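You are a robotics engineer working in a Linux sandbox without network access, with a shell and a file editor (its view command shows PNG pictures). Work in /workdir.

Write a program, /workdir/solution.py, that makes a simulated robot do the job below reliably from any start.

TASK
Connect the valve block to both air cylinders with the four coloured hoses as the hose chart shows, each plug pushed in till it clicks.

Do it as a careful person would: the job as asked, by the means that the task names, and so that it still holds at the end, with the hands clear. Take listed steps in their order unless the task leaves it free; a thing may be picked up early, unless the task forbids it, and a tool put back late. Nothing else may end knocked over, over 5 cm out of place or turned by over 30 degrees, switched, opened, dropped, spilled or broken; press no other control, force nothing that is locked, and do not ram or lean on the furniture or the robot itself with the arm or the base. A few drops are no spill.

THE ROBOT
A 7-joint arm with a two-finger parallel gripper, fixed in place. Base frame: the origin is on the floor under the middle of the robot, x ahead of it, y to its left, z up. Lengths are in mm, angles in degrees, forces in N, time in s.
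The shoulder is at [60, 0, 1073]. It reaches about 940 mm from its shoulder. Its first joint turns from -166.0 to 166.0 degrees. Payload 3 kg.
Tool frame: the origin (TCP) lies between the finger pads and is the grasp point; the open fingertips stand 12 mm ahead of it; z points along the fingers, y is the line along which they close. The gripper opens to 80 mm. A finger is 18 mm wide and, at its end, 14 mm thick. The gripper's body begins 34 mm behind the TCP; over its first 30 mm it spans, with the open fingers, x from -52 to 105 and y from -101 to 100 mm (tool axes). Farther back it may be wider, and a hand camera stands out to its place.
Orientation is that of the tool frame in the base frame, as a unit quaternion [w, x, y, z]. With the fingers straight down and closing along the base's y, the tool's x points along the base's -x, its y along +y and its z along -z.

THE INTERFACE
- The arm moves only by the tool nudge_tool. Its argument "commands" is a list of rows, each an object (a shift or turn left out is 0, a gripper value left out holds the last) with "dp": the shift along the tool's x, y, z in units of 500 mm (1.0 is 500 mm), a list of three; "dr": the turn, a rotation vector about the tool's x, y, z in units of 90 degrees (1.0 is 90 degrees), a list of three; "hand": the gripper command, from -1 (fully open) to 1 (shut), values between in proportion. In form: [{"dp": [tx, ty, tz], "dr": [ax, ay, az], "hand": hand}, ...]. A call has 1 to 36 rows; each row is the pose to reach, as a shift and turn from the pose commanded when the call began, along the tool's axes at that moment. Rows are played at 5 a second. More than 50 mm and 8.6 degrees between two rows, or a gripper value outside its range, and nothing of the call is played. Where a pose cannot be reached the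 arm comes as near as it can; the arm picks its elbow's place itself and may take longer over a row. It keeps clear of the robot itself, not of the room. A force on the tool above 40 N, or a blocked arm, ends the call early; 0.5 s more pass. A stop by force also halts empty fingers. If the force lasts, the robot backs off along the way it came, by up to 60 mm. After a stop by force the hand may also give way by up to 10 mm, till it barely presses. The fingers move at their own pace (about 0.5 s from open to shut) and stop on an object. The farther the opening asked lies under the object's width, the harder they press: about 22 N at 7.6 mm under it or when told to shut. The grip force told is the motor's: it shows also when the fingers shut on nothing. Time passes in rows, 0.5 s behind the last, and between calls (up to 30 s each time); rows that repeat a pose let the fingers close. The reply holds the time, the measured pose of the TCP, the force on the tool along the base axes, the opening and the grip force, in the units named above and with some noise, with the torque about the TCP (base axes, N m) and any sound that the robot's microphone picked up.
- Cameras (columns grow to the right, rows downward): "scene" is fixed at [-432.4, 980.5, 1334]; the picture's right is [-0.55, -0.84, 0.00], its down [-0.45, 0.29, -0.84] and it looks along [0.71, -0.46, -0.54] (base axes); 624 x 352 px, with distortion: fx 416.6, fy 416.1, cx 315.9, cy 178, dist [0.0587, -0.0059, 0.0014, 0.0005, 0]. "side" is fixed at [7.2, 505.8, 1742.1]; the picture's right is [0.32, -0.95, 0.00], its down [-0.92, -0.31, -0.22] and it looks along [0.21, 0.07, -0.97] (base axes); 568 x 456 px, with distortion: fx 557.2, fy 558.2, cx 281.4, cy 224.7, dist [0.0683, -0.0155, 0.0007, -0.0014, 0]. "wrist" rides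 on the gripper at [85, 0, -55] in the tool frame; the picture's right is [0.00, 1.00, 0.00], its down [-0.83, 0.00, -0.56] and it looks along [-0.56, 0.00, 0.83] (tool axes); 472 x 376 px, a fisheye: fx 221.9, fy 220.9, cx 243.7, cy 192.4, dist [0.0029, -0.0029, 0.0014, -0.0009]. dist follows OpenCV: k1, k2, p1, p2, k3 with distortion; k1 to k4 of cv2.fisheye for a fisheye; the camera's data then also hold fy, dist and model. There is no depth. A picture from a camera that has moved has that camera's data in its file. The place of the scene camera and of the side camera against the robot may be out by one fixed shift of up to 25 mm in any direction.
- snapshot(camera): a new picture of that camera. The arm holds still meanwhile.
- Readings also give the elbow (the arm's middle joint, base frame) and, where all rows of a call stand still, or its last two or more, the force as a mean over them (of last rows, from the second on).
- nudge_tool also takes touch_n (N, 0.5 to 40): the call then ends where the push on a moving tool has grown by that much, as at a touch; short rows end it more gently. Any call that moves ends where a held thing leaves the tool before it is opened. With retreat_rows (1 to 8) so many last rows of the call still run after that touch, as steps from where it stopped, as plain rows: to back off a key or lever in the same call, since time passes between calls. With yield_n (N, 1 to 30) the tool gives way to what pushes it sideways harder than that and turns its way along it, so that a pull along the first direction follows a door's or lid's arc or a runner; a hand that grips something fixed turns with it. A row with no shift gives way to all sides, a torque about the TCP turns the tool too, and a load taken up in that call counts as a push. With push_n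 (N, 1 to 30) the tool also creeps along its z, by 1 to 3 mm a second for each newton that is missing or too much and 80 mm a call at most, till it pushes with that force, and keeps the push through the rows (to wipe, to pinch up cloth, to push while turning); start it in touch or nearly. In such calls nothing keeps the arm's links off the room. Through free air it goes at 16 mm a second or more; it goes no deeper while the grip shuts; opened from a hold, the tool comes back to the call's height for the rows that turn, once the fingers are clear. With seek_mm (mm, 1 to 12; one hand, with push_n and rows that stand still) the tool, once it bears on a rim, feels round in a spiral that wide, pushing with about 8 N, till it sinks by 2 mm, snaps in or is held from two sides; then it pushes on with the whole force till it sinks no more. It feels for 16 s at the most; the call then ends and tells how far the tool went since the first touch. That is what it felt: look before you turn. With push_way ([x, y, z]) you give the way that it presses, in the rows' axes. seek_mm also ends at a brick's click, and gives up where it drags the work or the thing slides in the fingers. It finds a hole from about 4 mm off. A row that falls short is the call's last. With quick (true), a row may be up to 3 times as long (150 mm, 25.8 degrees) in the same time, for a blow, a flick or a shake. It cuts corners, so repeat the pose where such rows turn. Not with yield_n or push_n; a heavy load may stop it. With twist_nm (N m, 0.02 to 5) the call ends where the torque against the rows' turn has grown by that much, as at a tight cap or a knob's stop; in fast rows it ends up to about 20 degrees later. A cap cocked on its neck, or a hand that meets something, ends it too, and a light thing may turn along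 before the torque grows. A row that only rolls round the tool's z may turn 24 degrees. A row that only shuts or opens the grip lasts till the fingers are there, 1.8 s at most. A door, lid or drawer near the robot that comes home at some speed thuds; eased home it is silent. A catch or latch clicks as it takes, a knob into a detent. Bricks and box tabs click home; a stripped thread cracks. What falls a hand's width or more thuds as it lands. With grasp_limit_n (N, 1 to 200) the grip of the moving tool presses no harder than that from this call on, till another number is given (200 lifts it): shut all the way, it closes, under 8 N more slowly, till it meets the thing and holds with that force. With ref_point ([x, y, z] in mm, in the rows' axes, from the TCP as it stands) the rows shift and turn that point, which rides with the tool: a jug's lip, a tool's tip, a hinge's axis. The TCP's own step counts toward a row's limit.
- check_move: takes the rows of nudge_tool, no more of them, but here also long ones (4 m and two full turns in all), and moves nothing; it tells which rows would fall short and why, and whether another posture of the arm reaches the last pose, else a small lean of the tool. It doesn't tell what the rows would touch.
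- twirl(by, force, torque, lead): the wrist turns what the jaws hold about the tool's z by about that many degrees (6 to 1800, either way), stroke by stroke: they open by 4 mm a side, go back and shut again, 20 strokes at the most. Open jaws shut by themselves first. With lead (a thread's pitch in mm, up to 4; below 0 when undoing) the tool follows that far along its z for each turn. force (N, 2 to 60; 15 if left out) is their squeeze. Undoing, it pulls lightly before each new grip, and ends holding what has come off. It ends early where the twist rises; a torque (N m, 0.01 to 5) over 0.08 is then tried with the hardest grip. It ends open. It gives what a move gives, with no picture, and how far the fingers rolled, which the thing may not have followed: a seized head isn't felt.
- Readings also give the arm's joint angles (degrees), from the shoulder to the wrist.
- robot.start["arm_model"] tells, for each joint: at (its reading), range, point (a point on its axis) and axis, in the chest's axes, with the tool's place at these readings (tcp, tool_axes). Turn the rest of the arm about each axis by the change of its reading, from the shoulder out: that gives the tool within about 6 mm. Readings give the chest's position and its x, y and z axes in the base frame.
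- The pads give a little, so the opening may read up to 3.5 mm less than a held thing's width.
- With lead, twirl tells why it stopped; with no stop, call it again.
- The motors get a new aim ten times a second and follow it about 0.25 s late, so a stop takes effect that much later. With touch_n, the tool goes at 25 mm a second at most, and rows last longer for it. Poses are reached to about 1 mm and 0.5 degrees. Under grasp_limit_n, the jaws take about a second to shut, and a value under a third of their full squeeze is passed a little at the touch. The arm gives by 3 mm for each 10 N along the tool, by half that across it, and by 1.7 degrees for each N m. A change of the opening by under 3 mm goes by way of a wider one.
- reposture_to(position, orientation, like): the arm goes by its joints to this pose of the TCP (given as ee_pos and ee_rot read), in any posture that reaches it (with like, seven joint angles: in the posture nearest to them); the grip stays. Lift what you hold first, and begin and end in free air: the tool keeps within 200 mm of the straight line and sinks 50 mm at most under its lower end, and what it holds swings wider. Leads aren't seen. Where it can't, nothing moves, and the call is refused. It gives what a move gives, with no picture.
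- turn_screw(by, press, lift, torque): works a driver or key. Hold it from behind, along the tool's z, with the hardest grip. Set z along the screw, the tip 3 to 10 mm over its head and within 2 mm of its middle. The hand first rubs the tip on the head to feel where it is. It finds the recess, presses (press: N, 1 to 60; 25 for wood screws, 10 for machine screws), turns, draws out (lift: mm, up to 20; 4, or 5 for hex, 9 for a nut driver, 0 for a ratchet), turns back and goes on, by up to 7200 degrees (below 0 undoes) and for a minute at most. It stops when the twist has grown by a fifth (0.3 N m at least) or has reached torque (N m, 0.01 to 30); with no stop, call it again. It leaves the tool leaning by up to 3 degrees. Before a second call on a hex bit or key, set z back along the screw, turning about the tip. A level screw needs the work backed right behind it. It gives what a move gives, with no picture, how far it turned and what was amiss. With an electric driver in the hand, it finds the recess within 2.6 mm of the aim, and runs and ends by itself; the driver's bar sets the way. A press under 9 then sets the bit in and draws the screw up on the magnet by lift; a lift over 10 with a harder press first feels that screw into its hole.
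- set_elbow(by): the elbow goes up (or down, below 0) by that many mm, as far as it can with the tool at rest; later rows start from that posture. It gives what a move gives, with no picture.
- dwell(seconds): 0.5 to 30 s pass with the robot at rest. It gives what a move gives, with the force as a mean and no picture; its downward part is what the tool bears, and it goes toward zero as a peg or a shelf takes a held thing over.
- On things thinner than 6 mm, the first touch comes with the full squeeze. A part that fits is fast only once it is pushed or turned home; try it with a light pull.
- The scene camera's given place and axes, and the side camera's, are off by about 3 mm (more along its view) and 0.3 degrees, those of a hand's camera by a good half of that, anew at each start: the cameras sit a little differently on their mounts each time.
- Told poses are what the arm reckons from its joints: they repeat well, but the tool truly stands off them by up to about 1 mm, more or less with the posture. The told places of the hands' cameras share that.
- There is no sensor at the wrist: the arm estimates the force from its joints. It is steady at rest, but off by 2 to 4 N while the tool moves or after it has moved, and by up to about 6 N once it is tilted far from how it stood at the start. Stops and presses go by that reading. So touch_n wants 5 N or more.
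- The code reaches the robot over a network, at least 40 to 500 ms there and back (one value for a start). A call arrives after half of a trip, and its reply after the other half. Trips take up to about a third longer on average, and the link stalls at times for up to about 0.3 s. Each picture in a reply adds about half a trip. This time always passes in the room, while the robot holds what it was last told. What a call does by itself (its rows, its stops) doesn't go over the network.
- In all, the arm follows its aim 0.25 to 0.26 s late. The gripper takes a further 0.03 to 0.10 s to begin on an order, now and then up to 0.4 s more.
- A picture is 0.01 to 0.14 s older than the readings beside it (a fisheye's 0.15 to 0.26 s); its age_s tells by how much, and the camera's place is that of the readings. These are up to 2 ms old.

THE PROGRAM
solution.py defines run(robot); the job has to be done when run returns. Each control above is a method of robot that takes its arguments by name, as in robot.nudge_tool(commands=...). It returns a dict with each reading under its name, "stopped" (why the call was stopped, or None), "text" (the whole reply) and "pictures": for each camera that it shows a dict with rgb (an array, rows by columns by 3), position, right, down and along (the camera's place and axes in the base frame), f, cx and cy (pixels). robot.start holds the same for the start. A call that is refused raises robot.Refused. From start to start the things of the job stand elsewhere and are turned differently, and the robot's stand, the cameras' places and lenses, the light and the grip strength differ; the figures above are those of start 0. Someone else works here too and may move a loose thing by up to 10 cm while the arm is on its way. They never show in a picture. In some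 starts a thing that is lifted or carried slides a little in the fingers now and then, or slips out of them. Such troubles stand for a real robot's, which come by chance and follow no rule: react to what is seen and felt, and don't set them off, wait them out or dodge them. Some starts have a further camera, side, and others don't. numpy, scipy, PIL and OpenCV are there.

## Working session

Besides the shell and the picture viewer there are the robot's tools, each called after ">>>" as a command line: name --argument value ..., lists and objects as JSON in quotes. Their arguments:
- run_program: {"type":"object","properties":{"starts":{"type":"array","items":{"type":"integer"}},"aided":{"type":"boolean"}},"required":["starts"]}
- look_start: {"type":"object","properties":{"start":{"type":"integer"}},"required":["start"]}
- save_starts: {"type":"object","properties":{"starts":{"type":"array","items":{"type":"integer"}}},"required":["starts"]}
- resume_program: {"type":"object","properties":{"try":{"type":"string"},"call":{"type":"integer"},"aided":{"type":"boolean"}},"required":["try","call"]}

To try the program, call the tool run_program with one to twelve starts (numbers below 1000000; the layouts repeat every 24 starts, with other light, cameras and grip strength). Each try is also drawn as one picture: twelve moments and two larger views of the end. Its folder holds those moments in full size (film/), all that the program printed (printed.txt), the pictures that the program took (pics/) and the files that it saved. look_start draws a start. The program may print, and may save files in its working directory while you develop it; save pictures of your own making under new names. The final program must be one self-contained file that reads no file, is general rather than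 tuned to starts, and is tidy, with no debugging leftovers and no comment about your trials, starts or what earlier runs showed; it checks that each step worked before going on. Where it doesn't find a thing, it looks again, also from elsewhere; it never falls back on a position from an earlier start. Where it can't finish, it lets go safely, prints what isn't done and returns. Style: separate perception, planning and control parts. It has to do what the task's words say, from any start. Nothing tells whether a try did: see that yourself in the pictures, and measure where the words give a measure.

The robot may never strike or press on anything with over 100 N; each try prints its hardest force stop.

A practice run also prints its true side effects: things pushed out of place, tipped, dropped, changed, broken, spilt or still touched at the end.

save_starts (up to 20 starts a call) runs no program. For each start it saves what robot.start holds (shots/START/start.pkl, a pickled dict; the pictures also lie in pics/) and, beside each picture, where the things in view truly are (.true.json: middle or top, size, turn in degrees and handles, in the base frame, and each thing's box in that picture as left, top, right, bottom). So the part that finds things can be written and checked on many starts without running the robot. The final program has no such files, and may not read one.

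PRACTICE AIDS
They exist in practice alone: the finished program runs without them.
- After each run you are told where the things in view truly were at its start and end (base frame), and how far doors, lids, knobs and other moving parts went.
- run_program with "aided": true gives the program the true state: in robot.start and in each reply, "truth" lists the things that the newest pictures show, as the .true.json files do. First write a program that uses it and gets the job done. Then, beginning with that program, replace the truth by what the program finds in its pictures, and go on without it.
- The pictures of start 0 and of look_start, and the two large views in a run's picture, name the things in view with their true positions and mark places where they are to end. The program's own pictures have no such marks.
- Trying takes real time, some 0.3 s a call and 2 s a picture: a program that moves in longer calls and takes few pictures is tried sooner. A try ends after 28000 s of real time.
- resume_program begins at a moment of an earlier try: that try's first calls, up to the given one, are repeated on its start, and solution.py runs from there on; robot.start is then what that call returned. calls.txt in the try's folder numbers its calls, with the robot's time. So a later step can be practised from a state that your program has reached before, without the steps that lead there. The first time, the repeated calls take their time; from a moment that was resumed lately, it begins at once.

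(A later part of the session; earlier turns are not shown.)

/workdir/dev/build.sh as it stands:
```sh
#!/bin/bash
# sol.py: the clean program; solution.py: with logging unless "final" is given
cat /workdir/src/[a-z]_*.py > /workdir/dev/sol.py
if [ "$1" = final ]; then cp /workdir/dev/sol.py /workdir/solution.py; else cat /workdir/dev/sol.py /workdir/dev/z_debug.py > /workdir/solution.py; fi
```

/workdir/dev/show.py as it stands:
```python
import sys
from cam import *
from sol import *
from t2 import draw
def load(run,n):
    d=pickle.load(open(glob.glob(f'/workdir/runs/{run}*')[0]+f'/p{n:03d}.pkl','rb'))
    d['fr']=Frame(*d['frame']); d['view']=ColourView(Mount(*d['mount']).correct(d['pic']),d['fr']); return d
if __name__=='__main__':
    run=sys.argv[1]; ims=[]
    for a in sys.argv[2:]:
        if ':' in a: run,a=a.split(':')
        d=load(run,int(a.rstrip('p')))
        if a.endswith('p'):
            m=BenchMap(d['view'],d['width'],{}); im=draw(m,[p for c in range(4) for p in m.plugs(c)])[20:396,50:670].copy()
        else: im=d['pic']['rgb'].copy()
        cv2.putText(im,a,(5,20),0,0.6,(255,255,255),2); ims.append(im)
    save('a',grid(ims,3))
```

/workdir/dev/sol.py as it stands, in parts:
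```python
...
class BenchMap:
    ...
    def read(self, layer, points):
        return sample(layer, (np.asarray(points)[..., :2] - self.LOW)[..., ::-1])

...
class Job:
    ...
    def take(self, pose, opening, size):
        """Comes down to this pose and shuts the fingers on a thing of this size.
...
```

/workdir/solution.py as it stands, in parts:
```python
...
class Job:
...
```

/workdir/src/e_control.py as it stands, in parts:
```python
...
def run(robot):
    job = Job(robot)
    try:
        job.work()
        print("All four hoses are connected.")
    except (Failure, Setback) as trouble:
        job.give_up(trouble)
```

View /workdir/v/a.png

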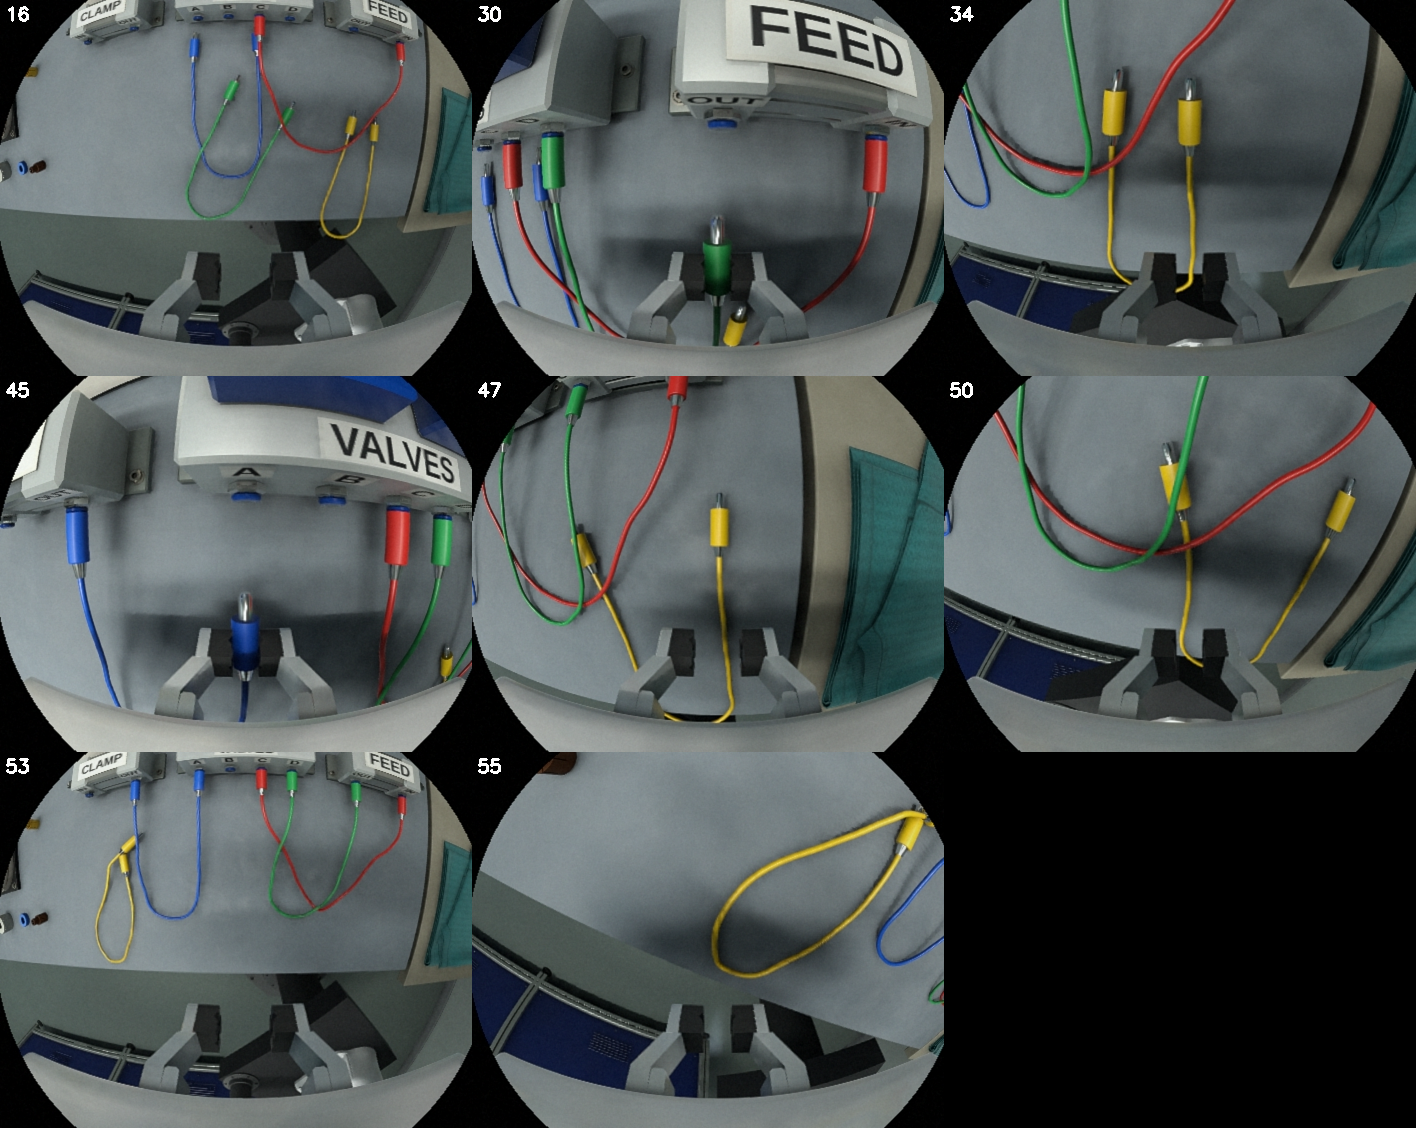

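>>> run_program --starts '[252,253,254,255,256,257,258,259,260,261,262,263]'

```text
start 252: the program ran to its end; ended at 551 s after 333 calls; force stops 0; side effects: none; picture: runs/038_start252/film.png
truly, at the start (base frame, mm): red air hose middle [-26.0, 590.0, 742.0]; red plug middle [45.0, 690.0, 746.0], turned -55.0 degrees; red plug middle [93.0, 622.0, 746.0], turned -55.0 degrees; green air hose middle [120.0, 572.0, 743.0]; green plug middle [168.0, 688.0, 746.0], turned -45.0 degrees; green plug middle [227.0, 628.0, 746.0], turned -45.0 degrees; blue air hose middle [177.0, 467.0, 743.0]; blue plug middle [244.0, 571.0, 746.0], turned -53.0 degrees; blue plug middle [295.0, 504.0, 746.0], turned -53.0 degrees; yellow air hose middle [346.0, 314.0, 743.0]; yellow plug middle [356.0, 437.0, 746.0], turned -25.0 degrees; yellow plug middle [433.0, 402.0, 746.0], turned -25.0 degrees
truly, at the end (base frame, mm): red air hose middle [312.0, 466.0, 757.0]; red plug middle [315.0, 613.0, 776.0], turned -45.0 degrees; red plug middle [460.0, 467.0, 776.0], turned -45.0 degrees; green air hose middle [299.0, 469.0, 757.0]; green plug middle [341.0, 586.0, 776.0], turned -45.0 degrees; green plug middle [404.0, 524.0, 776.0], turned -45.0 degrees; blue air hose middle [151.0, 615.0, 759.0]; blue plug middle [199.0, 729.0, 776.0], turned -45.0 degrees; blue plug middle [261.0, 667.0, 776.0], turned -45.0 degrees; yellow air hose middle [139.0, 639.0, 758.0]; yellow plug middle [142.0, 786.0, 776.0], turned -45.0 degrees; yellow plug middle [288.0, 640.0, 776.0], turned -46.0 degrees
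All four hoses are connected.

start 253: the program ran to its end; ended at 416 s after 270 calls; force stops 0; side effects: none; picture: runs/038_start253/film.png
truly, at the start (base frame, mm): red air hose middle [503.0, 589.0, 743.0]; red plug middle [618.0, 634.0, 746.0], turned -89.0 degrees; red plug middle [620.0, 550.0, 746.0], turned -89.0 degrees; green air hose middle [460.0, 436.0, 743.0]; green plug middle [576.0, 479.0, 746.0], turned -90.0 degrees; green plug middle [577.0, 395.0, 746.0], turned -90.0 degrees; blue air hose middle [463.0, 307.0, 743.0]; blue plug middle [587.0, 306.0, 746.0], turned -110.0 degrees; blue plug middle [558.0, 227.0, 746.0], turned -110.0 degrees; yellow air hose middle [503.0, 96.0, 743.0]; yellow plug middle [620.0, 135.0, 746.0], turned -91.0 degrees; yellow plug middle [618.0, 51.0, 746.0], turned -91.0 degrees; teal work shirt middle [533.0, -226.0, 749.0], its own corners (two of the hem, then the upper outer ends) [[633.0, -34.0, 742.0], [618.0, -36.0, 752.0], [727.0, -189.0, 745.0], [743.0, -201.0, 749.0]], the middle of its top edge [387.0, -74.0, 761.0], 31% lying open
truly, at the end (base frame, mm): red air hose middle [550.0, 208.0, 758.0]; red plug middle [656.0, 311.0, 776.0], turned -90.0 degrees; red plug middle [656.0, 105.0, 776.0], turned -90.0 degrees; green air hose middle [542.0, 233.0, 759.0]; green plug middle [656.0, 273.0, 776.0], turned -90.0 degrees; green plug middle [656.0, 185.0, 776.0], turned -90.0 degrees; blue air hose middle [542.0, 432.0, 758.0]; blue plug middle [656.0, 475.0, 776.0], turned -90.0 degrees; blue plug middle [656.0, 387.0, 776.0], turned -91.0 degrees; yellow air hose middle [549.0, 453.0, 762.0]; yellow plug middle [656.0, 555.0, 776.0], turned -90.0 degrees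; yellow plug middle [656.0, 349.0, 776.0], turned -91.0 degrees; hose chart middle [884.0, 317.0, 873.0], turned -80.0 degrees
All four hoses are connected.

start 254: the program ran to its end; ended at 442 s after 264 calls; force stops 0; side effects: none; picture: runs/038_start254/film.png
truly, at the start (base frame, mm): red air hose middle [19.0, 740.0, 743.0]; red plug middle [126.0, 803.0, 746.0], turned -79.0 degrees; red plug middle [141.0, 720.0, 746.0], turned -79.0 degrees; green air hose middle [247.0, 381.0, 744.0]; green plug middle [245.0, 502.0, 746.0], turned -16.0 degrees; green plug middle [317.0, 482.0, 746.0], turned -19.0 degrees; blue air hose middle [298.0, 435.0, 743.0]; blue plug middle [356.0, 544.0, 746.0], turned -47.0 degrees; blue plug middle [412.0, 482.0, 746.0], turned -47.0 degrees; yellow air hose middle [318.0, 305.0, 743.0]; yellow plug middle [279.0, 428.0, 747.0], turned -1.0 degrees; yellow plug middle [366.0, 414.0, 747.0], turned -3.0 degrees
truly, at the end (base frame, mm): red air hose middle [348.0, 430.0, 758.0]; red plug middle [350.0, 578.0, 776.0], turned -45.0 degrees; red plug middle [496.0, 432.0, 776.0], turned -45.0 degrees; green air hose middle [325.0, 441.0, 758.0]; green plug middle [377.0, 551.0, 776.0], turned -45.0 degrees; green plug middle [439.0, 489.0, 776.0], turned -45.0 degrees; blue air hose middle [185.0, 580.0, 759.0]; blue plug middle [234.0, 694.0, 776.0], turned -45.0 degrees; blue plug middle [296.0, 631.0, 777.0], turned -45.0 degrees; yellow air hose middle [175.0, 603.0, 758.0]; yellow plug middle [177.0, 750.0, 776.0], turned -45.0 degrees; yellow plug middle [323.0, 605.0, 776.0], turned -45.0 degrees
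All four hoses are connected.

start 255: the program ran to its end; ended at 460 s after 254 calls; force stops 0; side effects: none; picture: runs/038_start255/film.png
truly, at the start (base frame, mm): red air hose middle [143.0, 587.0, 743.0]; red plug middle [149.0, 712.0, 746.0], turned -24.0 degrees; red plug middle [226.0, 678.0, 747.0], turned -22.0 degrees; green air hose middle [158.0, 571.0, 745.0]; green plug middle [271.0, 637.0, 746.0], turned -75.0 degrees; green plug middle [276.0, 525.0, 746.0], turned -92.0 degrees; blue air hose middle [345.0, 437.0, 743.0]; blue plug middle [371.0, 558.0, 746.0], turned -32.0 degrees; blue plug middle [442.0, 514.0, 746.0], turned -32.0 degrees; yellow air hose middle [338.0, 330.0, 744.0]; yellow plug middle [433.0, 409.0, 746.0], turned -65.0 degrees; yellow plug middle [460.0, 332.0, 746.0], turned -71.0 degrees; teal work shirt middle [714.0, 111.0, 749.0], its own corners (two of the hem, then the upper outer ends) [[649.0, 317.0, 742.0], [640.0, 305.0, 752.0], [824.0, 274.0, 745.0], [845.0, 277.0, 749.0]], the middle of its top edge [503.0, 115.0, 761.0], 31% lying open
truly, at the end (base frame, mm): red air hose middle [417.0, 431.0, 761.0]; red plug middle [421.0, 578.0, 776.0], turned -45.0 degrees; red plug middle [566.0, 432.0, 776.0], turned -45.0 degrees; green air hose middle [396.0, 441.0, 758.0]; green plug middle [448.0, 551.0, 776.0], turned -45.0 degrees; green plug middle [510.0, 489.0, 776.0], turned -45.0 degrees; blue air hose middle [253.0, 584.0, 757.0]; blue plug middle [305.0, 694.0, 776.0], turned -45.0 degrees; blue plug middle [367.0, 631.0, 776.0], turned -45.0 degrees; yellow air hose middle [244.0, 603.0, 762.0]; yellow plug middle [248.0, 750.0, 776.0], turned -45.0 degrees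; yellow plug middle [394.0, 605.0, 776.0], turned -46.0 degrees; hose chart middle [531.0, 806.0, 873.0], turned -61.0 degrees
All four hoses are connected.

start 256: the program ran to its end; ended at 542 s after 318 calls; force stops 0; side effects: none; picture: runs/038_start256/film.png
truly, at the start (base frame, mm): red air hose middle [57.0, 726.0, 743.0]; red plug middle [155.0, 802.0, 746.0], turned -72.0 degrees; red plug middle [181.0, 722.0, 746.0], turned -72.0 degrees; green air hose middle [240.0, 524.0, 744.0]; green plug middle [219.0, 646.0, 746.0], turned -8.0 degrees; green plug middle [301.0, 631.0, 746.0], turned -10.0 degrees; blue air hose middle [248.0, 485.0, 743.0]; blue plug middle [351.0, 553.0, 747.0], turned -76.0 degrees; blue plug middle [371.0, 472.0, 746.0], turned -76.0 degrees; yellow air hose middle [414.0, 307.0, 743.0]; yellow plug middle [447.0, 426.0, 746.0], turned -35.0 degrees; yellow plug middle [515.0, 378.0, 746.0], turned -35.0 degrees
truly, at the end (base frame, mm): red air hose middle [383.0, 466.0, 758.0]; red plug middle [385.0, 613.0, 776.0], turned -45.0 degrees; red plug middle [531.0, 467.0, 776.0], turned -45.0 degrees; green air hose middle [361.0, 476.0, 761.0]; green plug middle [474.0, 524.0, 776.0], turned 135.0 degrees; green plug middle [412.0, 586.0, 776.0], turned 135.0 degrees; blue air hose middle [220.0, 616.0, 759.0]; blue plug middle [269.0, 729.0, 776.0], turned -46.0 degrees; blue plug middle [331.0, 667.0, 776.0], turned -45.0 degrees; yellow air hose middle [210.0, 639.0, 758.0]; yellow plug middle [213.0, 786.0, 776.0], turned -45.0 degrees; yellow plug middle [358.0, 640.0, 776.0], turned -45.0 degrees
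Trying again: a finger came down on something.
All four hoses are connected.

start 257: the program ran to its end; ended at 439 s after 268 calls; force stops 0; side effects: none; picture: runs/038_start257/film.png
truly, at the start (base frame, mm): red air hose middle [12.0, 661.0, 743.0]; red plug middle [5.0, 785.0, 746.0], turned -17.0 degrees; red plug middle [86.0, 761.0, 746.0], turned -17.0 degrees; green air hose middle [129.0, 526.0, 743.0]; green plug middle [126.0, 650.0, 746.0], turned -19.0 degrees; green plug middle [206.0, 623.0, 746.0], turned -19.0 degrees; blue air hose middle [230.0, 485.0, 743.0]; blue plug middle [255.0, 606.0, 746.0], turned -31.0 degrees; blue plug middle [327.0, 563.0, 746.0], turned -31.0 degrees; yellow air hose middle [243.0, 413.0, 745.0]; yellow plug middle [347.0, 474.0, 746.0], turned -81.0 degrees; yellow plug middle [367.0, 391.0, 746.0], turned -79.0 degrees
truly, at the end (base frame, mm): red air hose middle [277.0, 501.0, 758.0]; red plug middle [279.0, 648.0, 776.0], turned -45.0 degrees; red plug middle [425.0, 503.0, 776.0], turned -45.0 degrees; green air hose middle [253.0, 513.0, 759.0]; green plug middle [306.0, 622.0, 776.0], turned -45.0 degrees; green plug middle [368.0, 560.0, 776.0], turned -46.0 degrees; blue air hose middle [113.0, 652.0, 759.0]; blue plug middle [163.0, 765.0, 776.0], turned -46.0 degrees; blue plug middle [225.0, 702.0, 776.0], turned -45.0 degrees; yellow air hose middle [104.0, 674.0, 758.0]; yellow plug middle [106.0, 821.0, 776.0], turned -45.0 degrees; yellow plug middle [252.0, 675.0, 776.0], turned -45.0 degrees
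All four hoses are connected.

start 258: the program ran to its end; ended at 646 s after 331 calls; force stops 0; side effects: none; picture: runs/038_start258/film.png
truly, at the start (base frame, mm): red air hose middle [106.0, 537.0, 743.0]; red plug middle [160.0, 648.0, 746.0], turned -46.0 degrees; red plug middle [219.0, 588.0, 746.0], turned -46.0 degrees; green air hose middle [148.0, 433.0, 745.0]; green plug middle [143.0, 550.0, 747.0], turned -16.0 degrees; green plug middle [218.0, 540.0, 746.0], turned -23.0 degrees; blue air hose middle [183.0, 407.0, 743.0]; blue plug middle [289.0, 478.0, 746.0], turned -77.0 degrees; blue plug middle [302.0, 391.0, 746.0], turned -71.0 degrees; yellow air hose middle [311.0, 295.0, 743.0]; yellow plug middle [376.0, 399.0, 746.0], turned -52.0 degrees; yellow plug middle [428.0, 333.0, 746.0], turned -52.0 degrees; worn collet middle [-106.0, 714.0, 759.0], turned -45.0 degrees
truly, at the end (base frame, mm): red air hose middle [312.0, 396.0, 758.0]; red plug middle [315.0, 542.0, 776.0], turned -45.0 degrees; red plug middle [460.0, 397.0, 776.0], turned -45.0 degrees; green air hose middle [294.0, 402.0, 759.0]; green plug middle [342.0, 515.0, 776.0], turned -45.0 degrees; green plug middle [404.0, 453.0, 776.0], turned -45.0 degrees; blue air hose middle [146.0, 550.0, 760.0]; blue plug middle [199.0, 658.0, 776.0], turned -45.0 degrees; blue plug middle [261.0, 596.0, 776.0], turned -45.0 degrees; yellow air hose middle [140.0, 567.0, 758.0]; yellow plug middle [142.0, 715.0, 776.0], turned -45.0 degrees; yellow plug middle [288.0, 569.0, 776.0], turned -45.0 degrees
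All four hoses are connected.

start 259: the program ran to its end; ended at 540 s after 320 calls; force stops 0; side effects: none; picture: runs/038_start259/film.png
truly, at the start (base frame, mm): red air hose middle [-33.0, 699.0, 743.0]; red plug middle [59.0, 781.0, 746.0], turned -68.0 degrees; red plug middle [90.0, 703.0, 746.0], turned -68.0 degrees; green air hose middle [133.0, 603.0, 743.0]; green plug middle [176.0, 719.0, 746.0], turned -40.0 degrees; green plug middle [240.0, 665.0, 746.0], turned -40.0 degrees; blue air hose middle [150.0, 497.0, 743.0]; blue plug middle [246.0, 575.0, 746.0], turned -71.0 degrees; blue plug middle [274.0, 496.0, 746.0], turned -71.0 degrees; yellow air hose middle [359.0, 326.0, 743.0]; yellow plug middle [383.0, 448.0, 746.0], turned -31.0 degrees; yellow plug middle [455.0, 404.0, 746.0], turned -31.0 degrees
truly, at the end (base frame, mm): red air hose middle [312.0, 466.0, 758.0]; red plug middle [314.0, 613.0, 776.0], turned -45.0 degrees; red plug middle [460.0, 468.0, 776.0], turned -45.0 degrees; green air hose middle [291.0, 475.0, 759.0]; green plug middle [341.0, 586.0, 776.0], turned -45.0 degrees; green plug middle [403.0, 524.0, 776.0], turned -45.0 degrees; blue air hose middle [149.0, 616.0, 759.0]; blue plug middle [198.0, 729.0, 777.0], turned -45.0 degrees; blue plug middle [260.0, 667.0, 776.0], turned -46.0 degrees; yellow air hose middle [139.0, 639.0, 757.0]; yellow plug middle [142.0, 786.0, 776.0], turned -45.0 degrees; yellow plug middle [287.0, 640.0, 776.0], turned -45.0 degrees
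Trying again: the plug didn't go into D.
All four hoses are connected.

start 260: the program ran to its end; ended at 466 s after 271 calls; force stops 0; side effects: none; picture: runs/038_start260/film.png
truly, at the start (base frame, mm): red air hose middle [197.0, 478.0, 745.0]; red plug middle [209.0, 600.0, 746.0], turned -19.0 degrees; red plug middle [283.0, 568.0, 746.0], turned -29.0 degrees; green air hose middle [197.0, 484.0, 744.0]; green plug middle [254.0, 591.0, 746.0], turned -47.0 degrees; green plug middle [318.0, 525.0, 746.0], turned -53.0 degrees; blue air hose middle [311.0, 373.0, 744.0]; blue plug middle [349.0, 484.0, 746.0], turned -45.0 degrees; blue plug middle [428.0, 434.0, 746.0], turned -48.0 degrees; yellow air hose middle [318.0, 368.0, 745.0]; yellow plug middle [389.0, 463.0, 746.0], turned -60.0 degrees; yellow plug middle [443.0, 395.0, 746.0], turned -59.0 degrees; teal work shirt middle [678.0, 75.0, 749.0], its own corners (two of the hem, then the upper outer ends) [[613.0, 282.0, 742.0], [604.0, 270.0, 752.0], [789.0, 239.0, 745.0], [809.0, 242.0, 749.0]], the middle of its top edge [468.0, 80.0, 761.0], 31% lying open
truly, at the end (base frame, mm): red air hose middle [384.0, 394.0, 758.0]; red plug middle [385.0, 542.0, 776.0], turned -45.0 degrees; red plug middle [531.0, 397.0, 776.0], turned -45.0 degrees; green air hose middle [362.0, 404.0, 759.0]; green plug middle [412.0, 515.0, 776.0], turned -45.0 degrees; green plug middle [474.0, 453.0, 776.0], turned -45.0 degrees; blue air hose middle [222.0, 544.0, 759.0]; blue plug middle [269.0, 658.0, 776.0], turned -45.0 degrees; blue plug middle [331.0, 596.0, 776.0], turned -45.0 degrees; yellow air hose middle [211.0, 568.0, 758.0]; yellow plug middle [213.0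, 715.0, 776.0], turned -45.0 degrees; yellow plug middle [358.0, 569.0, 776.0], turned -45.0 degrees; hose chart middle [508.0, 752.0, 873.0], turned -56.0 degrees
All four hoses are connected.

start 261: the program ran to its end; ended at 490 s after 273 calls; force stops 0; side effects: none; picture: runs/038_start261/film.png
truly, at the start (base frame, mm): red air hose middle [33.0, 672.0, 743.0]; red plug middle [14.0, 795.0, 746.0], turned -12.0 degrees; red plug middle [97.0, 778.0, 746.0], turned -8.0 degrees; green air hose middle [88.0, 573.0, 743.0]; green plug middle [110.0, 697.0, 746.0], turned -25.0 degrees; green plug middle [178.0, 653.0, 746.0], turned -30.0 degrees; blue air hose middle [175.0, 462.0, 743.0]; blue plug middle [229.0, 573.0, 746.0], turned -46.0 degrees; blue plug middle [288.0, 513.0, 746.0], turned -46.0 degrees; yellow air hose middle [159.0, 391.0, 743.0]; yellow plug middle [212.0, 504.0, 746.0], turned -44.0 degrees; yellow plug middle [271.0, 444.0, 746.0], turned -45.0 degrees
truly, at the end (base frame, mm): red air hose middle [276.0, 501.0, 758.0]; red plug middle [279.0, 648.0, 776.0], turned -45.0 degrees; red plug middle [425.0, 503.0, 776.0], turned -46.0 degrees; green air hose middle [258.0, 509.0, 758.0]; green plug middle [306.0, 622.0, 777.0], turned -45.0 degrees; green plug middle [368.0, 559.0, 776.0], turned -45.0 degrees; blue air hose middle [113.0, 652.0, 759.0]; blue plug middle [163.0, 765.0, 776.0], turned -45.0 degrees; blue plug middle [225.0, 702.0, 776.0], turned -45.0 degrees; yellow air hose middle [104.0, 674.0, 758.0]; yellow plug middle [106.0, 821.0, 776.0], turned -45.0 degrees; yellow plug middle [252.0, 675.0, 776.0], turned -45.0 degrees
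All four hoses are connected.

start 262: the program ran to its end; ended at 454 s after 270 calls; force stops 0; side effects: none; picture: runs/038_start262/film.png
truly, at the start (base frame, mm): red air hose middle [435.0, 521.0, 743.0]; red plug middle [536.0, 592.0, 746.0], turned -75.0 degrees; red plug middle [558.0, 511.0, 746.0], turned -75.0 degrees; green air hose middle [525.0, 406.0, 744.0]; green plug middle [640.0, 449.0, 746.0], turned -89.0 degrees; green plug middle [641.0, 365.0, 746.0], turned -89.0 degrees; blue air hose middle [445.0, 353.0, 743.0]; blue plug middle [560.0, 397.0, 746.0], turned -89.0 degrees; blue plug middle [562.0, 313.0, 746.0], turned -89.0 degrees; yellow air hose middle [509.0, 127.0, 743.0]; yellow plug middle [618.0, 186.0, 746.0], turned -82.0 degrees; yellow plug middle [630.0, 103.0, 746.0], turned -81.0 degrees; worn collet middle [480.0, 730.0, 759.0], turned -90.0 degrees
truly, at the end (base frame, mm): red air hose middle [550.0, 208.0, 758.0]; red plug middle [656.0, 311.0, 776.0], turned -90.0 degrees; red plug middle [656.0, 105.0, 776.0], turned -90.0 degrees; green air hose middle [542.0, 232.0, 759.0]; green plug middle [656.0, 273.0, 776.0], turned -90.0 degrees; green plug middle [656.0, 185.0, 776.0], turned -90.0 degrees; blue air hose middle [542.0, 434.0, 759.0]; blue plug middle [656.0, 475.0, 776.0], turned -90.0 degrees; blue plug middle [656.0, 387.0, 777.0], turned -91.0 degrees; yellow air hose middle [550.0, 452.0, 758.0]; yellow plug middle [656.0, 555.0, 776.0], turned -90.0 degrees; yellow plug middle [656.0, 349.0, 776.0], turned -90.0 degrees; hose chart middle [898.0, 360.0, 873.0], turned -89.0 degrees
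All four hoses are connected.

start 263: the program ran to its end; ended at 561 s after 321 calls; force stops 0; side effects: none; picture: runs/038_start263/film.png
truly, at the start (base frame, mm): red air hose middle [52.0, 652.0, 743.0]; red plug middle [155.0, 721.0, 746.0], turned -76.0 degrees; red plug middle [175.0, 639.0, 746.0], turned -76.0 degrees; green air hose middle [158.0, 493.0, 743.0]; green plug middle [231.0, 593.0, 746.0], turned -56.0 degrees; green plug middle [278.0, 523.0, 746.0], turned -56.0 degrees; blue air hose middle [257.0, 427.0, 743.0]; blue plug middle [350.0, 508.0, 746.0], turned -69.0 degrees; blue plug middle [381.0, 429.0, 746.0], turned -69.0 degrees; yellow air hose middle [357.0, 258.0, 743.0]; yellow plug middle [412.0, 369.0, 746.0], turned -46.0 degrees; yellow plug middle [470.0, 308.0, 746.0], turned -46.0 degrees
truly, at the end (base frame, mm): red air hose middle [383.0, 394.0, 758.0]; red plug middle [385.0, 542.0, 776.0], turned -45.0 degrees; red plug middle [531.0, 397.0, 776.0], turned -45.0 degrees; green air hose middle [361.0, 406.0, 759.0]; green plug middle [412.0, 515.0, 776.0], turned -45.0 degrees; green plug middle [475.0, 453.0, 776.0], turned -45.0 degrees; blue air hose middle [221.0, 545.0, 759.0]; blue plug middle [269.0, 658.0, 776.0], turned -45.0 degrees; blue plug middle [332.0, 596.0, 776.0], turned -45.0 degrees; yellow air hose middle [210.0, 568.0, 758.0]; yellow plug middle [213.0, 715.0, 776.0], turned -45.0 degrees; yellow plug middle [358.0, 569.0, 776.0], turned -45.0 degrees; hose chart middle [589.0, 659.0, 873.0], turned -50.0 degrees
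All four hoses are connected.
```

```bash
cd /workdir; dev/brief.sh 038_start259; grep -n -B12 -A1 -m1 "push_in.*False" runs/038_start259/log.txt | cut -c1-170
```

```text
== 038_start259
rig [310.2, 634.8, 740.5] 44.70 mount [1.2, 1.6, 1.7] [ 0.11  
 [repos] | p6 0in Rhold196@-270,314/-115c14 to-54,-105/-110 [repos] | p8 0in red[-73,-63]/-28 h49.5 h49.1 IN | p12 1in red[-91,-122]/-16 h48.9 h48.6 IN | p16 2in Yhold196@-255,-276/-75c12 to-53,235/-90 [repos] | p18 2in Ghold196@-225,94/-81c12 to-54,-115/-110 | p20 2in green[-74,-89]/-27 h51.6 h51.8 MISS h51.8 MISS h51.4 MISS to-130,65/0 !! the plug didn't go into D | p26 2in green[-96,63]/11 h50.9 h49.0 IN | p30 3in green[-97,-146]/-19 h50.1 h49.2 IN | p34 4in Yhold196@-270,233/-87c13 to-53,120/-90 | p36 4in yellow[-82,167]/-2 h50.5 h49.8 IN | p40 5in yellow[-80,86]/-22 h48.9 h48.6 IN | p44 6in Bhold196@-282,44/-114c14 to-54,130/-70 | p46 6in Bhold196@-259,57/-70c12 to-54,120/-70 [repos] | p48 6in Bhold196@-260,47/-68c12 to-54,114/-110 | p50 6in blue[-87,101]/-14 h49.0 h49.6 IN | p54 7in blue[-64,152]/5 h51.4 h51.4 IN | p58 8in inspect -0.0/0.94 1.4/0.98 1.5/0.98 -0.4/0.94 1.3/0.92 1.4/0.92 2.4/0.93 1.4/0.93
139-  #118 t211 nudge 8 P[-76.9, -88.1, 16.5]/-27/25 F[-1, -2, 1] w22.4 q[18, 50, 47, 119, -98, 45, -63]  
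140-  #119 t213 nudge 3 P[-76.9, -88.2, 16.6]/-27/25 F[-1, -3, 1] w11.8 q[18, 50, 47, 119, -98, 45, -63]  
141-take([P[-77.1, -88.2, 16.1]/-27/25 22.00 13.00]) -> 0.39
142-  #120 pic 22
143-look_in_hand([1 10.09]) -> [_ green[-76.8, -88.3]/-27/f0.92 -51.66]
144-  #121 t216 nudge 11 P[-69.9, -56.8, 45.5]/-0/25 F[-2, -1, 0] w11.8 q[14, 50, 50, 120, -101, 36, -87]  
145-  #122 pic 23
146-look_in_hand([1 10.09]) -> [_ green[-69.9, -56.9]/-0/f0.93 -51.89]
147-aim([_ green[-69.9, -56.9]/-0/f0.93 5]) -> P[-24.0, -57.0, 46.1]/0/25
148-  #123 t218 nudge 5 P[-30.6, -57.0, 46.2]/-0/25 F[-1, -3, 0] w11.8 q[16, 54, 50, 113, -98, 37, -94]  
149-  #124 t221 nudge 17 P[-21.5, -56.4, 47.5]/-0/25 F[-3, -3, 3] w11.8 q[16, 54, 50, 111, -97, 37, -95]  stopped in row 12: the force on the tool changed by as much 
150-  #125 t224 nudge 17 P[-20.0, -56.6, 47.3]/0/25 F[-3, -2, 4] w11.8 q[16, 54, 49, 111, -96, 36, -96]  stopped in row 12: the force on the tool changed by as much 
151:push_in([P[-24.0, -57.0, 46.1]/0/25]) -> False
152-  #126 t226 nudge 6 P[-68.8, -57.6, 44.8]/0/25 F[-1, -2, -1] w11.8 q[15, 50, 49, 119, -101, 35, -88]  
```

```bash
cd /workdir/dev; python3 show.py 038_start259 21 22 23 027_start139:29 027_start139:30 027_start139:31; python3 - <<'P'
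import glob,re
import numpy as np
rows=[]
for run in sorted(sum((glob.glob(f'/workdir/runs/{a}*/log.txt') for a in ('027','028','029','036','037','038')),[])):
    L=open(run).read().split('\n'); p=None; g=None; last=None; n=0
    for i,l in enumerate(L):
        if l.startswith('look_at') and 'None' not in l: p=re.search(r'-> \[_ \w+(\[.*?\])/(\S+?)/',l); n=0
        if l.startswith('take(') and '22.00' in l: g=re.search(r'P(\[.*?\])/(\S+?)/',l)
        if l.startswith('push_in') and p and g:
            n+=1
            if n>1: continue
            c=np.array(eval(p[1])); y=np.radians(float(p[2])); q=np.array(eval(g[1]))[:2]
            rows.append((round(((q-c)@[np.cos(y),np.sin(y)])*2)/2,'True' in l,sum('nudge 17' in x or 'nudge 18' in x for x in L[i-2:i])))
from collections import Counter
print(sorted(Counter(rows).items()))
P
```

```text
[((-6.0, True, 1), 3), ((-3.5, False, 1), 1), ((-3.5, False, 2), 2), ((-3.5, True, 0), 1), ((-3.5, True, 1), 402), ((-3.5, True, 2), 3), ((-1.0, True, 1), 3), ((1.5, True, 1), 2)]
```

View /workdir/v/a.png

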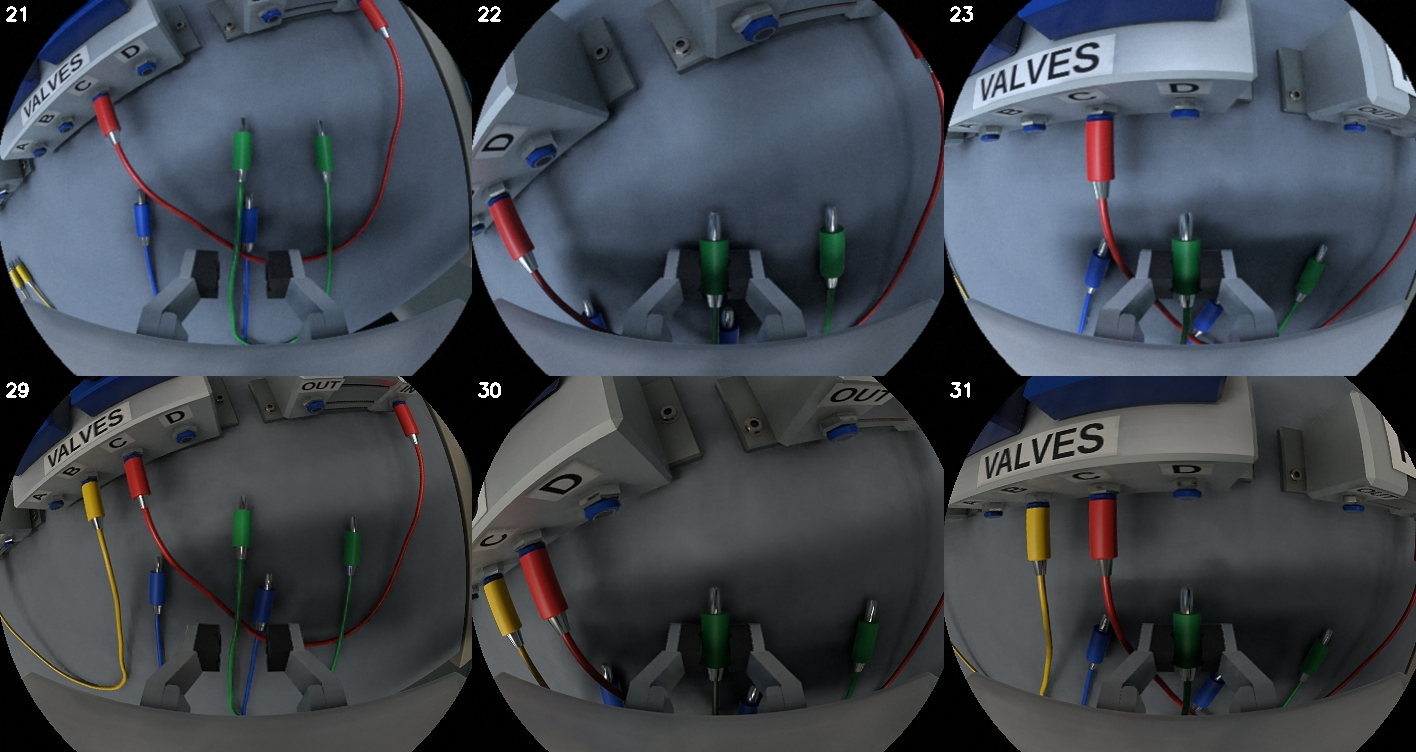

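```bash
cd /workdir; dev/build.sh; cat >> solution.py <<'P'

_lg, _seen = Job.let_go_at_port, []
def _l(self, port):
    _lg(self, port); _seen.append(port)
    if len(_seen) in (2, 6): self.clicked.discard(port)
Job.let_go_at_port = _l
P
```

```text
(no output)
```

>>> run_program --starts '[246,253]'

```text
start 246: the program ran to its end; ended at 471 s after 279 calls; force stops 0; side effects: none; picture: runs/039_start246/film.png
truly, at the start (base frame, mm): red air hose middle [-2.0, 643.0, 743.0]; red plug middle [88.0, 728.0, 746.0], turned -67.0 degrees; red plug middle [121.0, 651.0, 746.0], turned -67.0 degrees; green air hose middle [147.0, 574.0, 743.0]; green plug middle [223.0, 671.0, 746.0], turned -57.0 degrees; green plug middle [268.0, 601.0, 746.0], turned -57.0 degrees; blue air hose middle [222.0, 426.0, 743.0]; blue plug middle [284.0, 533.0, 746.0], turned -50.0 degrees; blue plug middle [338.0, 469.0, 746.0], turned -50.0 degrees; yellow air hose middle [329.0, 331.0, 743.0]; yellow plug middle [394.0, 436.0, 746.0], turned -52.0 degrees; yellow plug middle [446.0, 370.0, 746.0], turned -52.0 degrees; worn collet middle [-106.0, 785.0, 759.0], turned -45.0 degrees
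truly, at the end (base frame, mm): red air hose middle [313.0, 465.0, 758.0]; red plug middle [315.0, 613.0, 776.0], turned -45.0 degrees; red plug middle [460.0, 467.0, 776.0], turned -45.0 degrees; green air hose middle [290.0, 476.0, 759.0]; green plug middle [342.0, 586.0, 776.0], turned -45.0 degrees; green plug middle [404.0, 524.0, 776.0], turned -45.0 degrees; blue air hose middle [151.0, 615.0, 759.0]; blue plug middle [199.0, 729.0, 776.0], turned -45.0 degrees; blue plug middle [261.0, 666.0, 776.0], turned -45.0 degrees; yellow air hose middle [140.0, 638.0, 758.0]; yellow plug middle [142.0, 786.0, 776.0], turned -45.0 degrees; yellow plug middle [288.0, 640.0, 776.0], turned -45.0 degrees
All four hoses are connected.

start 253: the program ran to its end; ended at 556 s after 348 calls; force stops 0; side effects: none; picture: runs/039_start253/film.png
truly, at the start (base frame, mm): red air hose middle [503.0, 589.0, 743.0]; red plug middle [618.0, 634.0, 746.0], turned -89.0 degrees; red plug middle [620.0, 550.0, 746.0], turned -89.0 degrees; green air hose middle [460.0, 436.0, 743.0]; green plug middle [576.0, 479.0, 746.0], turned -90.0 degrees; green plug middle [577.0, 395.0, 746.0], turned -90.0 degrees; blue air hose middle [463.0, 307.0, 743.0]; blue plug middle [587.0, 306.0, 746.0], turned -110.0 degrees; blue plug middle [558.0, 227.0, 746.0], turned -110.0 degrees; yellow air hose middle [503.0, 96.0, 743.0]; yellow plug middle [620.0, 135.0, 746.0], turned -91.0 degrees; yellow plug middle [618.0, 51.0, 746.0], turned -91.0 degrees; teal work shirt middle [533.0, -226.0, 749.0], its own corners (two of the hem, then the upper outer ends) [[633.0, -34.0, 742.0], [618.0, -36.0, 752.0], [727.0, -189.0, 745.0], [743.0, -201.0, 749.0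]], the middle of its top edge [387.0, -74.0, 761.0], 31% lying open
truly, at the end (base frame, mm): red air hose middle [550.0, 210.0, 758.0]; red plug middle [656.0, 311.0, 776.0], turned -90.0 degrees; red plug middle [656.0, 105.0, 776.0], turned -90.0 degrees; green air hose middle [542.0, 226.0, 759.0]; green plug middle [656.0, 273.0, 776.0], turned -90.0 degrees; green plug middle [656.0, 185.0, 776.0], turned -90.0 degrees; blue air hose middle [542.0, 433.0, 757.0]; blue plug middle [656.0, 475.0, 776.0], turned -90.0 degrees; blue plug middle [656.0, 387.0, 776.0], turned -91.0 degrees; yellow air hose middle [549.0, 453.0, 762.0]; yellow plug middle [656.0, 555.0, 776.0], turned -90.0 degrees; yellow plug middle [656.0, 349.0, 776.0], turned -91.0 degrees; hose chart middle [884.0, 317.0, 873.0], turned -80.0 degrees
All four hoses are connected.
```

```bash
cd /workdir; grep -h -B7 "^press_home" runs/039_start246/log.txt | cut -c1-150; grep -h "^press_home\|^inspect" runs/039_start253/log.txt | cut -c1-150
```

```text
  #82 t141 nudge 8 P[-17.1, 224.8, 45.9]/-0/25 F[-1, 2, 2] w21.8 q[60, 66, 38, 73, -75, 47, -98]  
  #83 t143 nudge 3 P[-17.2, 225.1, 45.9]/-0/25 F[-1, 3, 2] w11.8 q[60, 66, 38, 74, -75, 46, -98]  
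take([P[-16.8, 224.5, 45.6]/0/25 22.00 13.00]) -> 0.29
  #84 t146 nudge 27 P[-17.0, 225.2, 45.7]/-0/25 F[-3, 3, 1] w11.8 q[60, 67, 38, 73, -74, 48, -99]  stopped in row 11: the force on the tool changed by
  #85 t146 nudge 2 P[-17.0, 224.9, 45.5]/-0/25 F[-1, 3, 1] w11.8 q[60, 66, 38, 73, -75, 46, -98]  
  #86 t148 nudge 3 P[-17.0, 224.9, 45.5]/-0/25 F[-1, 2, 0] w23.8 q[60, 66, 38, 73, -75, 46, -98]  
  #87 t150 nudge 5 P[-42.5, 224.5, 119.4]/-0/25 F[0, 2, 2] w23.8 q[57, 56, 42, 83, -71, 50, -98]  
press_home([yellow[-13.3, 225.9]/0/f0.87 0]) -> None
--
  #194 t344 nudge 9 P[-17.2, -56.3, 45.1]/-0/25 F[1, 0, 1] w21.6 q[22, 51, 43, 110, -94, 32, -95]  
  #195 t346 nudge 3 P[-17.3, -56.7, 44.9]/-0/25 F[0, -1, 1] w11.6 q[22, 51, 43, 110, -94, 32, -95]  
take([P[-17.4, -57.0, 45.6]/0/25 22.00 13.00]) -> -0.51
  #196 t348 nudge 26 P[-17.2, -56.7, 45.2]/-0/24 F[1, 0, 0] w11.6 q[21, 51, 43, 110, -92, 32, -96]  stopped in row 11: the force on the tool changed b
  #197 t349 nudge 2 P[-17.2, -56.9, 45.1]/0/25 F[-4, -1, 0] w11.6 q[22, 51, 43, 110, -93, 32, -96]  
  #198 t351 nudge 3 P[-15.9, -56.7, 45.2]/0/25 F[1, 1, 0] w23.6 q[22, 51, 43, 110, -93, 32, -96]  
  #199 t353 nudge 5 P[-41.6, -56.7, 119.9]/0/25 F[0, 1, 1] w23.6 q[16, 39, 50, 119, -83, 31, -100]  
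press_home([green[-13.9, -57.0]/0/f0.85 5]) -> None
press_home([blue[-11.7, 57.3]/0/f0.94 2]) -> None
press_home([yellow[-13.8, 18.5]/0/f0.85 3]) -> None
inspect -0.4/0.94 1.0/0.98 1.5/0.98 0.2/0.94 -0.2/0.92 0.5/0.93 1.6/0.93 0.7/0.93
```

```bash
cd /workdir; python3 - <<'P'
def rep(p,a,b):
    s=open(p).read(); assert s.count(a)==1,(p,a); open(p,'w').write(s.replace(a,b))
rep('src/e_control.py',"    except (Failure, Setback) as trouble:","    except (Failure, Setback, robot.Refused) as trouble:")
P
dev/build.sh final; rm -rf src_v4; cp -r src src_v4; wc -l solution.py; python3 -c "import solution; print('ok')"; grep -nE "open\(|pickle|truth|debug|TODO|trial|start [0-9]|print\(" solution.py; awk 'length>120' solution.py; grep -n "#" solution.py | grep -v "# ===\|# ---" | cut -c1-150; sed -n '/def take_hold/,/# --- Plugging/p' solution.py
```

```text
1519 solution.py
ok
1485:        print(f"Trying again: {setback}.")
1508:        print(f"Stopped because {trouble}. Not connected, or not checked: {', '.join(missing) or 'the last plug'}.")
1517:        print("All four hoses are connected.")
18:# Geometry: sizes of the parts, frames and cameras
29:# A plug, along its axis from the middle of its coloured sleeve.
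31:HOSE_LENGTH, HOSE_RADIUS = 390.0, 2.0  # from tail to tail
33:USUAL_BENCH_HEIGHT = 740.0  # a first guess only: the height is then seen and felt
36:# The rig as boxes (low corner, high corner).
44:# The wrist camera in the tool frame; its axes are the picture's right, down and along.
49:HAND_LENGTH, WRIST_REACH = 207.0, 785.0  # from the TCP to the wrist, and from there to the shoulder
231:# Perception: the rig, its ports and the chart
308:    GAINS = np.array([1.0, 1.45, 1.0, 1.0], np.float32)  # the green hose is the dullest
438:# Perception: plugs and hoses
444:    centre: np.ndarray  # of the sleeve
445:    yaw: float          # the way its tip points
446:    fit: float = 1.0    # how well the picture shows a sleeve there, up to 1
547:        # A connected hose slopes down from its ports.
551:        # Dark things are stray parts, whatever their hue; from close by, they may be the hand's shadow.
583:            # A sleeve ends its hose: what has hose on both sides is a blurred bend.
627:# Planning: where to look, what to take next and how
630:GRIP_TILT = 25.0        # the fingers lean so far that the camera passes over the coils
633:CLEARANCE = 1.0         # between the fingertips and the bench in a grip
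634:OVER_A_HOSE = 3.6       # how much higher the fingers take a hose that lies on another
635:STAND_OFF = 42.0        # from the plug's tip to its port, for a last look at both
637:PATIENCE = 3            # how often a hose is laid out to get both its plugs free
638:PLUG_SPACING, BEND_TO_PLUGS = 72.0, 185.0  # of a hose that lies in a U
668:    benches: list  # one map for each view, the general one first
743:    flip: float    # the tool's yaw when the hose runs from the fingers toward the rig
744:    behind: float  # how far it lies behind the plug's tail
787:            # Where it lies on another hose, the fingers stay over that one.
959:# Control: the arm
977:        self.yaw = 0.0  # as last commanded: it tells a half turn to the left from one to the right
1148:# Control: the job
1152:    MOST_STEPS, MOST_TRIES = 60, 12  # in all, and for one hose since the last plug went in
1157:        self.clicked = set()             # the ports whose plug was heard to go home
1158:        self.on_top = None               # the hose that was laid out last
1159:        self.tries = [0] * len(COLOURS)  # the steps spent on each hose since a plug went in
1412:            # The tip has entered and has drawn the hand into line: push on from there.
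    def take_hold(self, hold, colour):
        """Takes a sleeve or, after a last look along it, a hose."""
        arm, pose = self.arm, hold.pose
        arm.go(pose.at_height(TRAVEL_HEIGHT), opening=hold.opening)
        if hold.on_sleeve:
            return self.take(pose, hold.opening, 2 * SLEEVE_RADIUS)
        arm.go(pose.at_height(75))
        view = arm.look()
        piece = hose_near(view, colour, pose.position, pose.yaw)
        if not piece or is_covered(view, piece):
            self.tried_holds += [pose.moved(ahead=along).position for along in (-12, 0, 12)]
            raise Setback(f"the {COLOURS[colour]} hose " + ("lies under another" if piece else "isn't where it was"))
        grip = on_bench(piece.centre, piece.yaw)
        grip = grip.moved(up=OVER_A_HOSE) if is_crowded(view, piece) else grip.at_height(pose.position[2])
        return self.take(grip, hold.opening, 2 * HOSE_RADIUS)

    def carry(self, way, opening):
        """Carries what the fingers hold along this way, sets it down at its end, and lets go."""
        arm = self.arm
        arm.go(*way[:-1], way[-1].moved(up=14), step=22)
        arm.feel(way[-1].moved(up=1), touch=6, step=3)
        arm.grip(opening)
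        arm.go(arm.pose.at_height(TRAVEL_HEIGHT))

    def lay_out(self, colour):
        """Lifts a loose hose out by its bend and lays it on top of the others, near its ports."""
        arm, scene = self.arm, self.scene
        places = landings(scene, colour, self.tried_spots)
        for hold in bend_holds(scene, colour, self.tried_holds):
            for place in islice((p for p in places if arm.spans(*way_to_lay_out(hold, p))), 3):
                way = way_to_lay_out(hold, place)
                if arm.reaches(hold.pose.at_height(TRAVEL_HEIGHT), hold.pose, *way):
                    self.on_top = None
                    self.take_hold(hold, colour)
                    self.carry(way, HOSE_OPENING + 6)
                    self.tried_spots.append(place.centre)
                    self.tried_holds.pop()
                    self.on_top = colour
                    return
        self.lay_out_by_ends(colour)

    def lay_out_by_ends(self, colour):
        """Where the fingers can't get at a hose's bend, moves its plugs to free spots, one at each call."""
        plugs = self.scene.loose_plugs(colour)
        if not plugs:
            raise Setback(f"no plug of the {COLOURS[colour]} hose is seen")
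        end = self.tries[colour] % len(plugs)
        self.on_top = colour if self.tries[colour] > 1 else None
        bench, plug = self.look_at(plugs[end])
        self.free_end(colour, self.scene.ports(colour)[end], bench, plug or plugs[end])

    def spot_for(self, colour, port, plug, behind=0.0):
        spot = free_spot(self.scene, colour, port, self.scene.mate(colour, plug), behind, self.tried_spots)
        self.tried_spots.append(spot)
        return spot

    def put_aside(self, plug, port):
        """Lays the held plug at a free spot, to take it anew."""
        down = on_bench(self.spot_for(plug.colour, port, plug), 0.0, GRIP_TILT)
        self.carry(way_to_lay_plug(self.arm.pose, down), PLUG_OPENING)

    def free_end(self, colour, port, bench, plug):
        """Takes a plug by its sleeve or its hose and lays it at a free spot.
        If the plug isn't seen, the hose is followed from its seated end."""
        arm, scene, mate = self.arm, self.scene, self.scene.mate(colour, plug)
        holds = list(hose_holds(scene.bench, plug or mate, 30.0, from_other_end=not plug)) if mate else []
        holds += sleeve_holds(bench, plug) if plug else []
        for hold in best_holds(holds, scene.seated, self.tried_holds):
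            spot = self.spot_for(colour, port, plug, hold.behind - PLUG_TAIL)
            way = (way_to_lay_plug(hold.pose, on_bench(spot, hold.flip)) if hold.on_sleeve
                   else way_to_lay_end(hold, spot, mate.point(PLUG_TAIL)))
            if arm.get_ready_for(hold.pose.at_height(TRAVEL_HEIGHT), hold.pose, *way):
                self.take_hold(hold, colour)
                return self.carry(way, hold.opening + 4)
            self.tried_spots.pop()
        raise Setback(f"the fingers can't get at the {COLOURS[colour]} plug")

    # --- Plugging in -----------------------------------------------------------------
```

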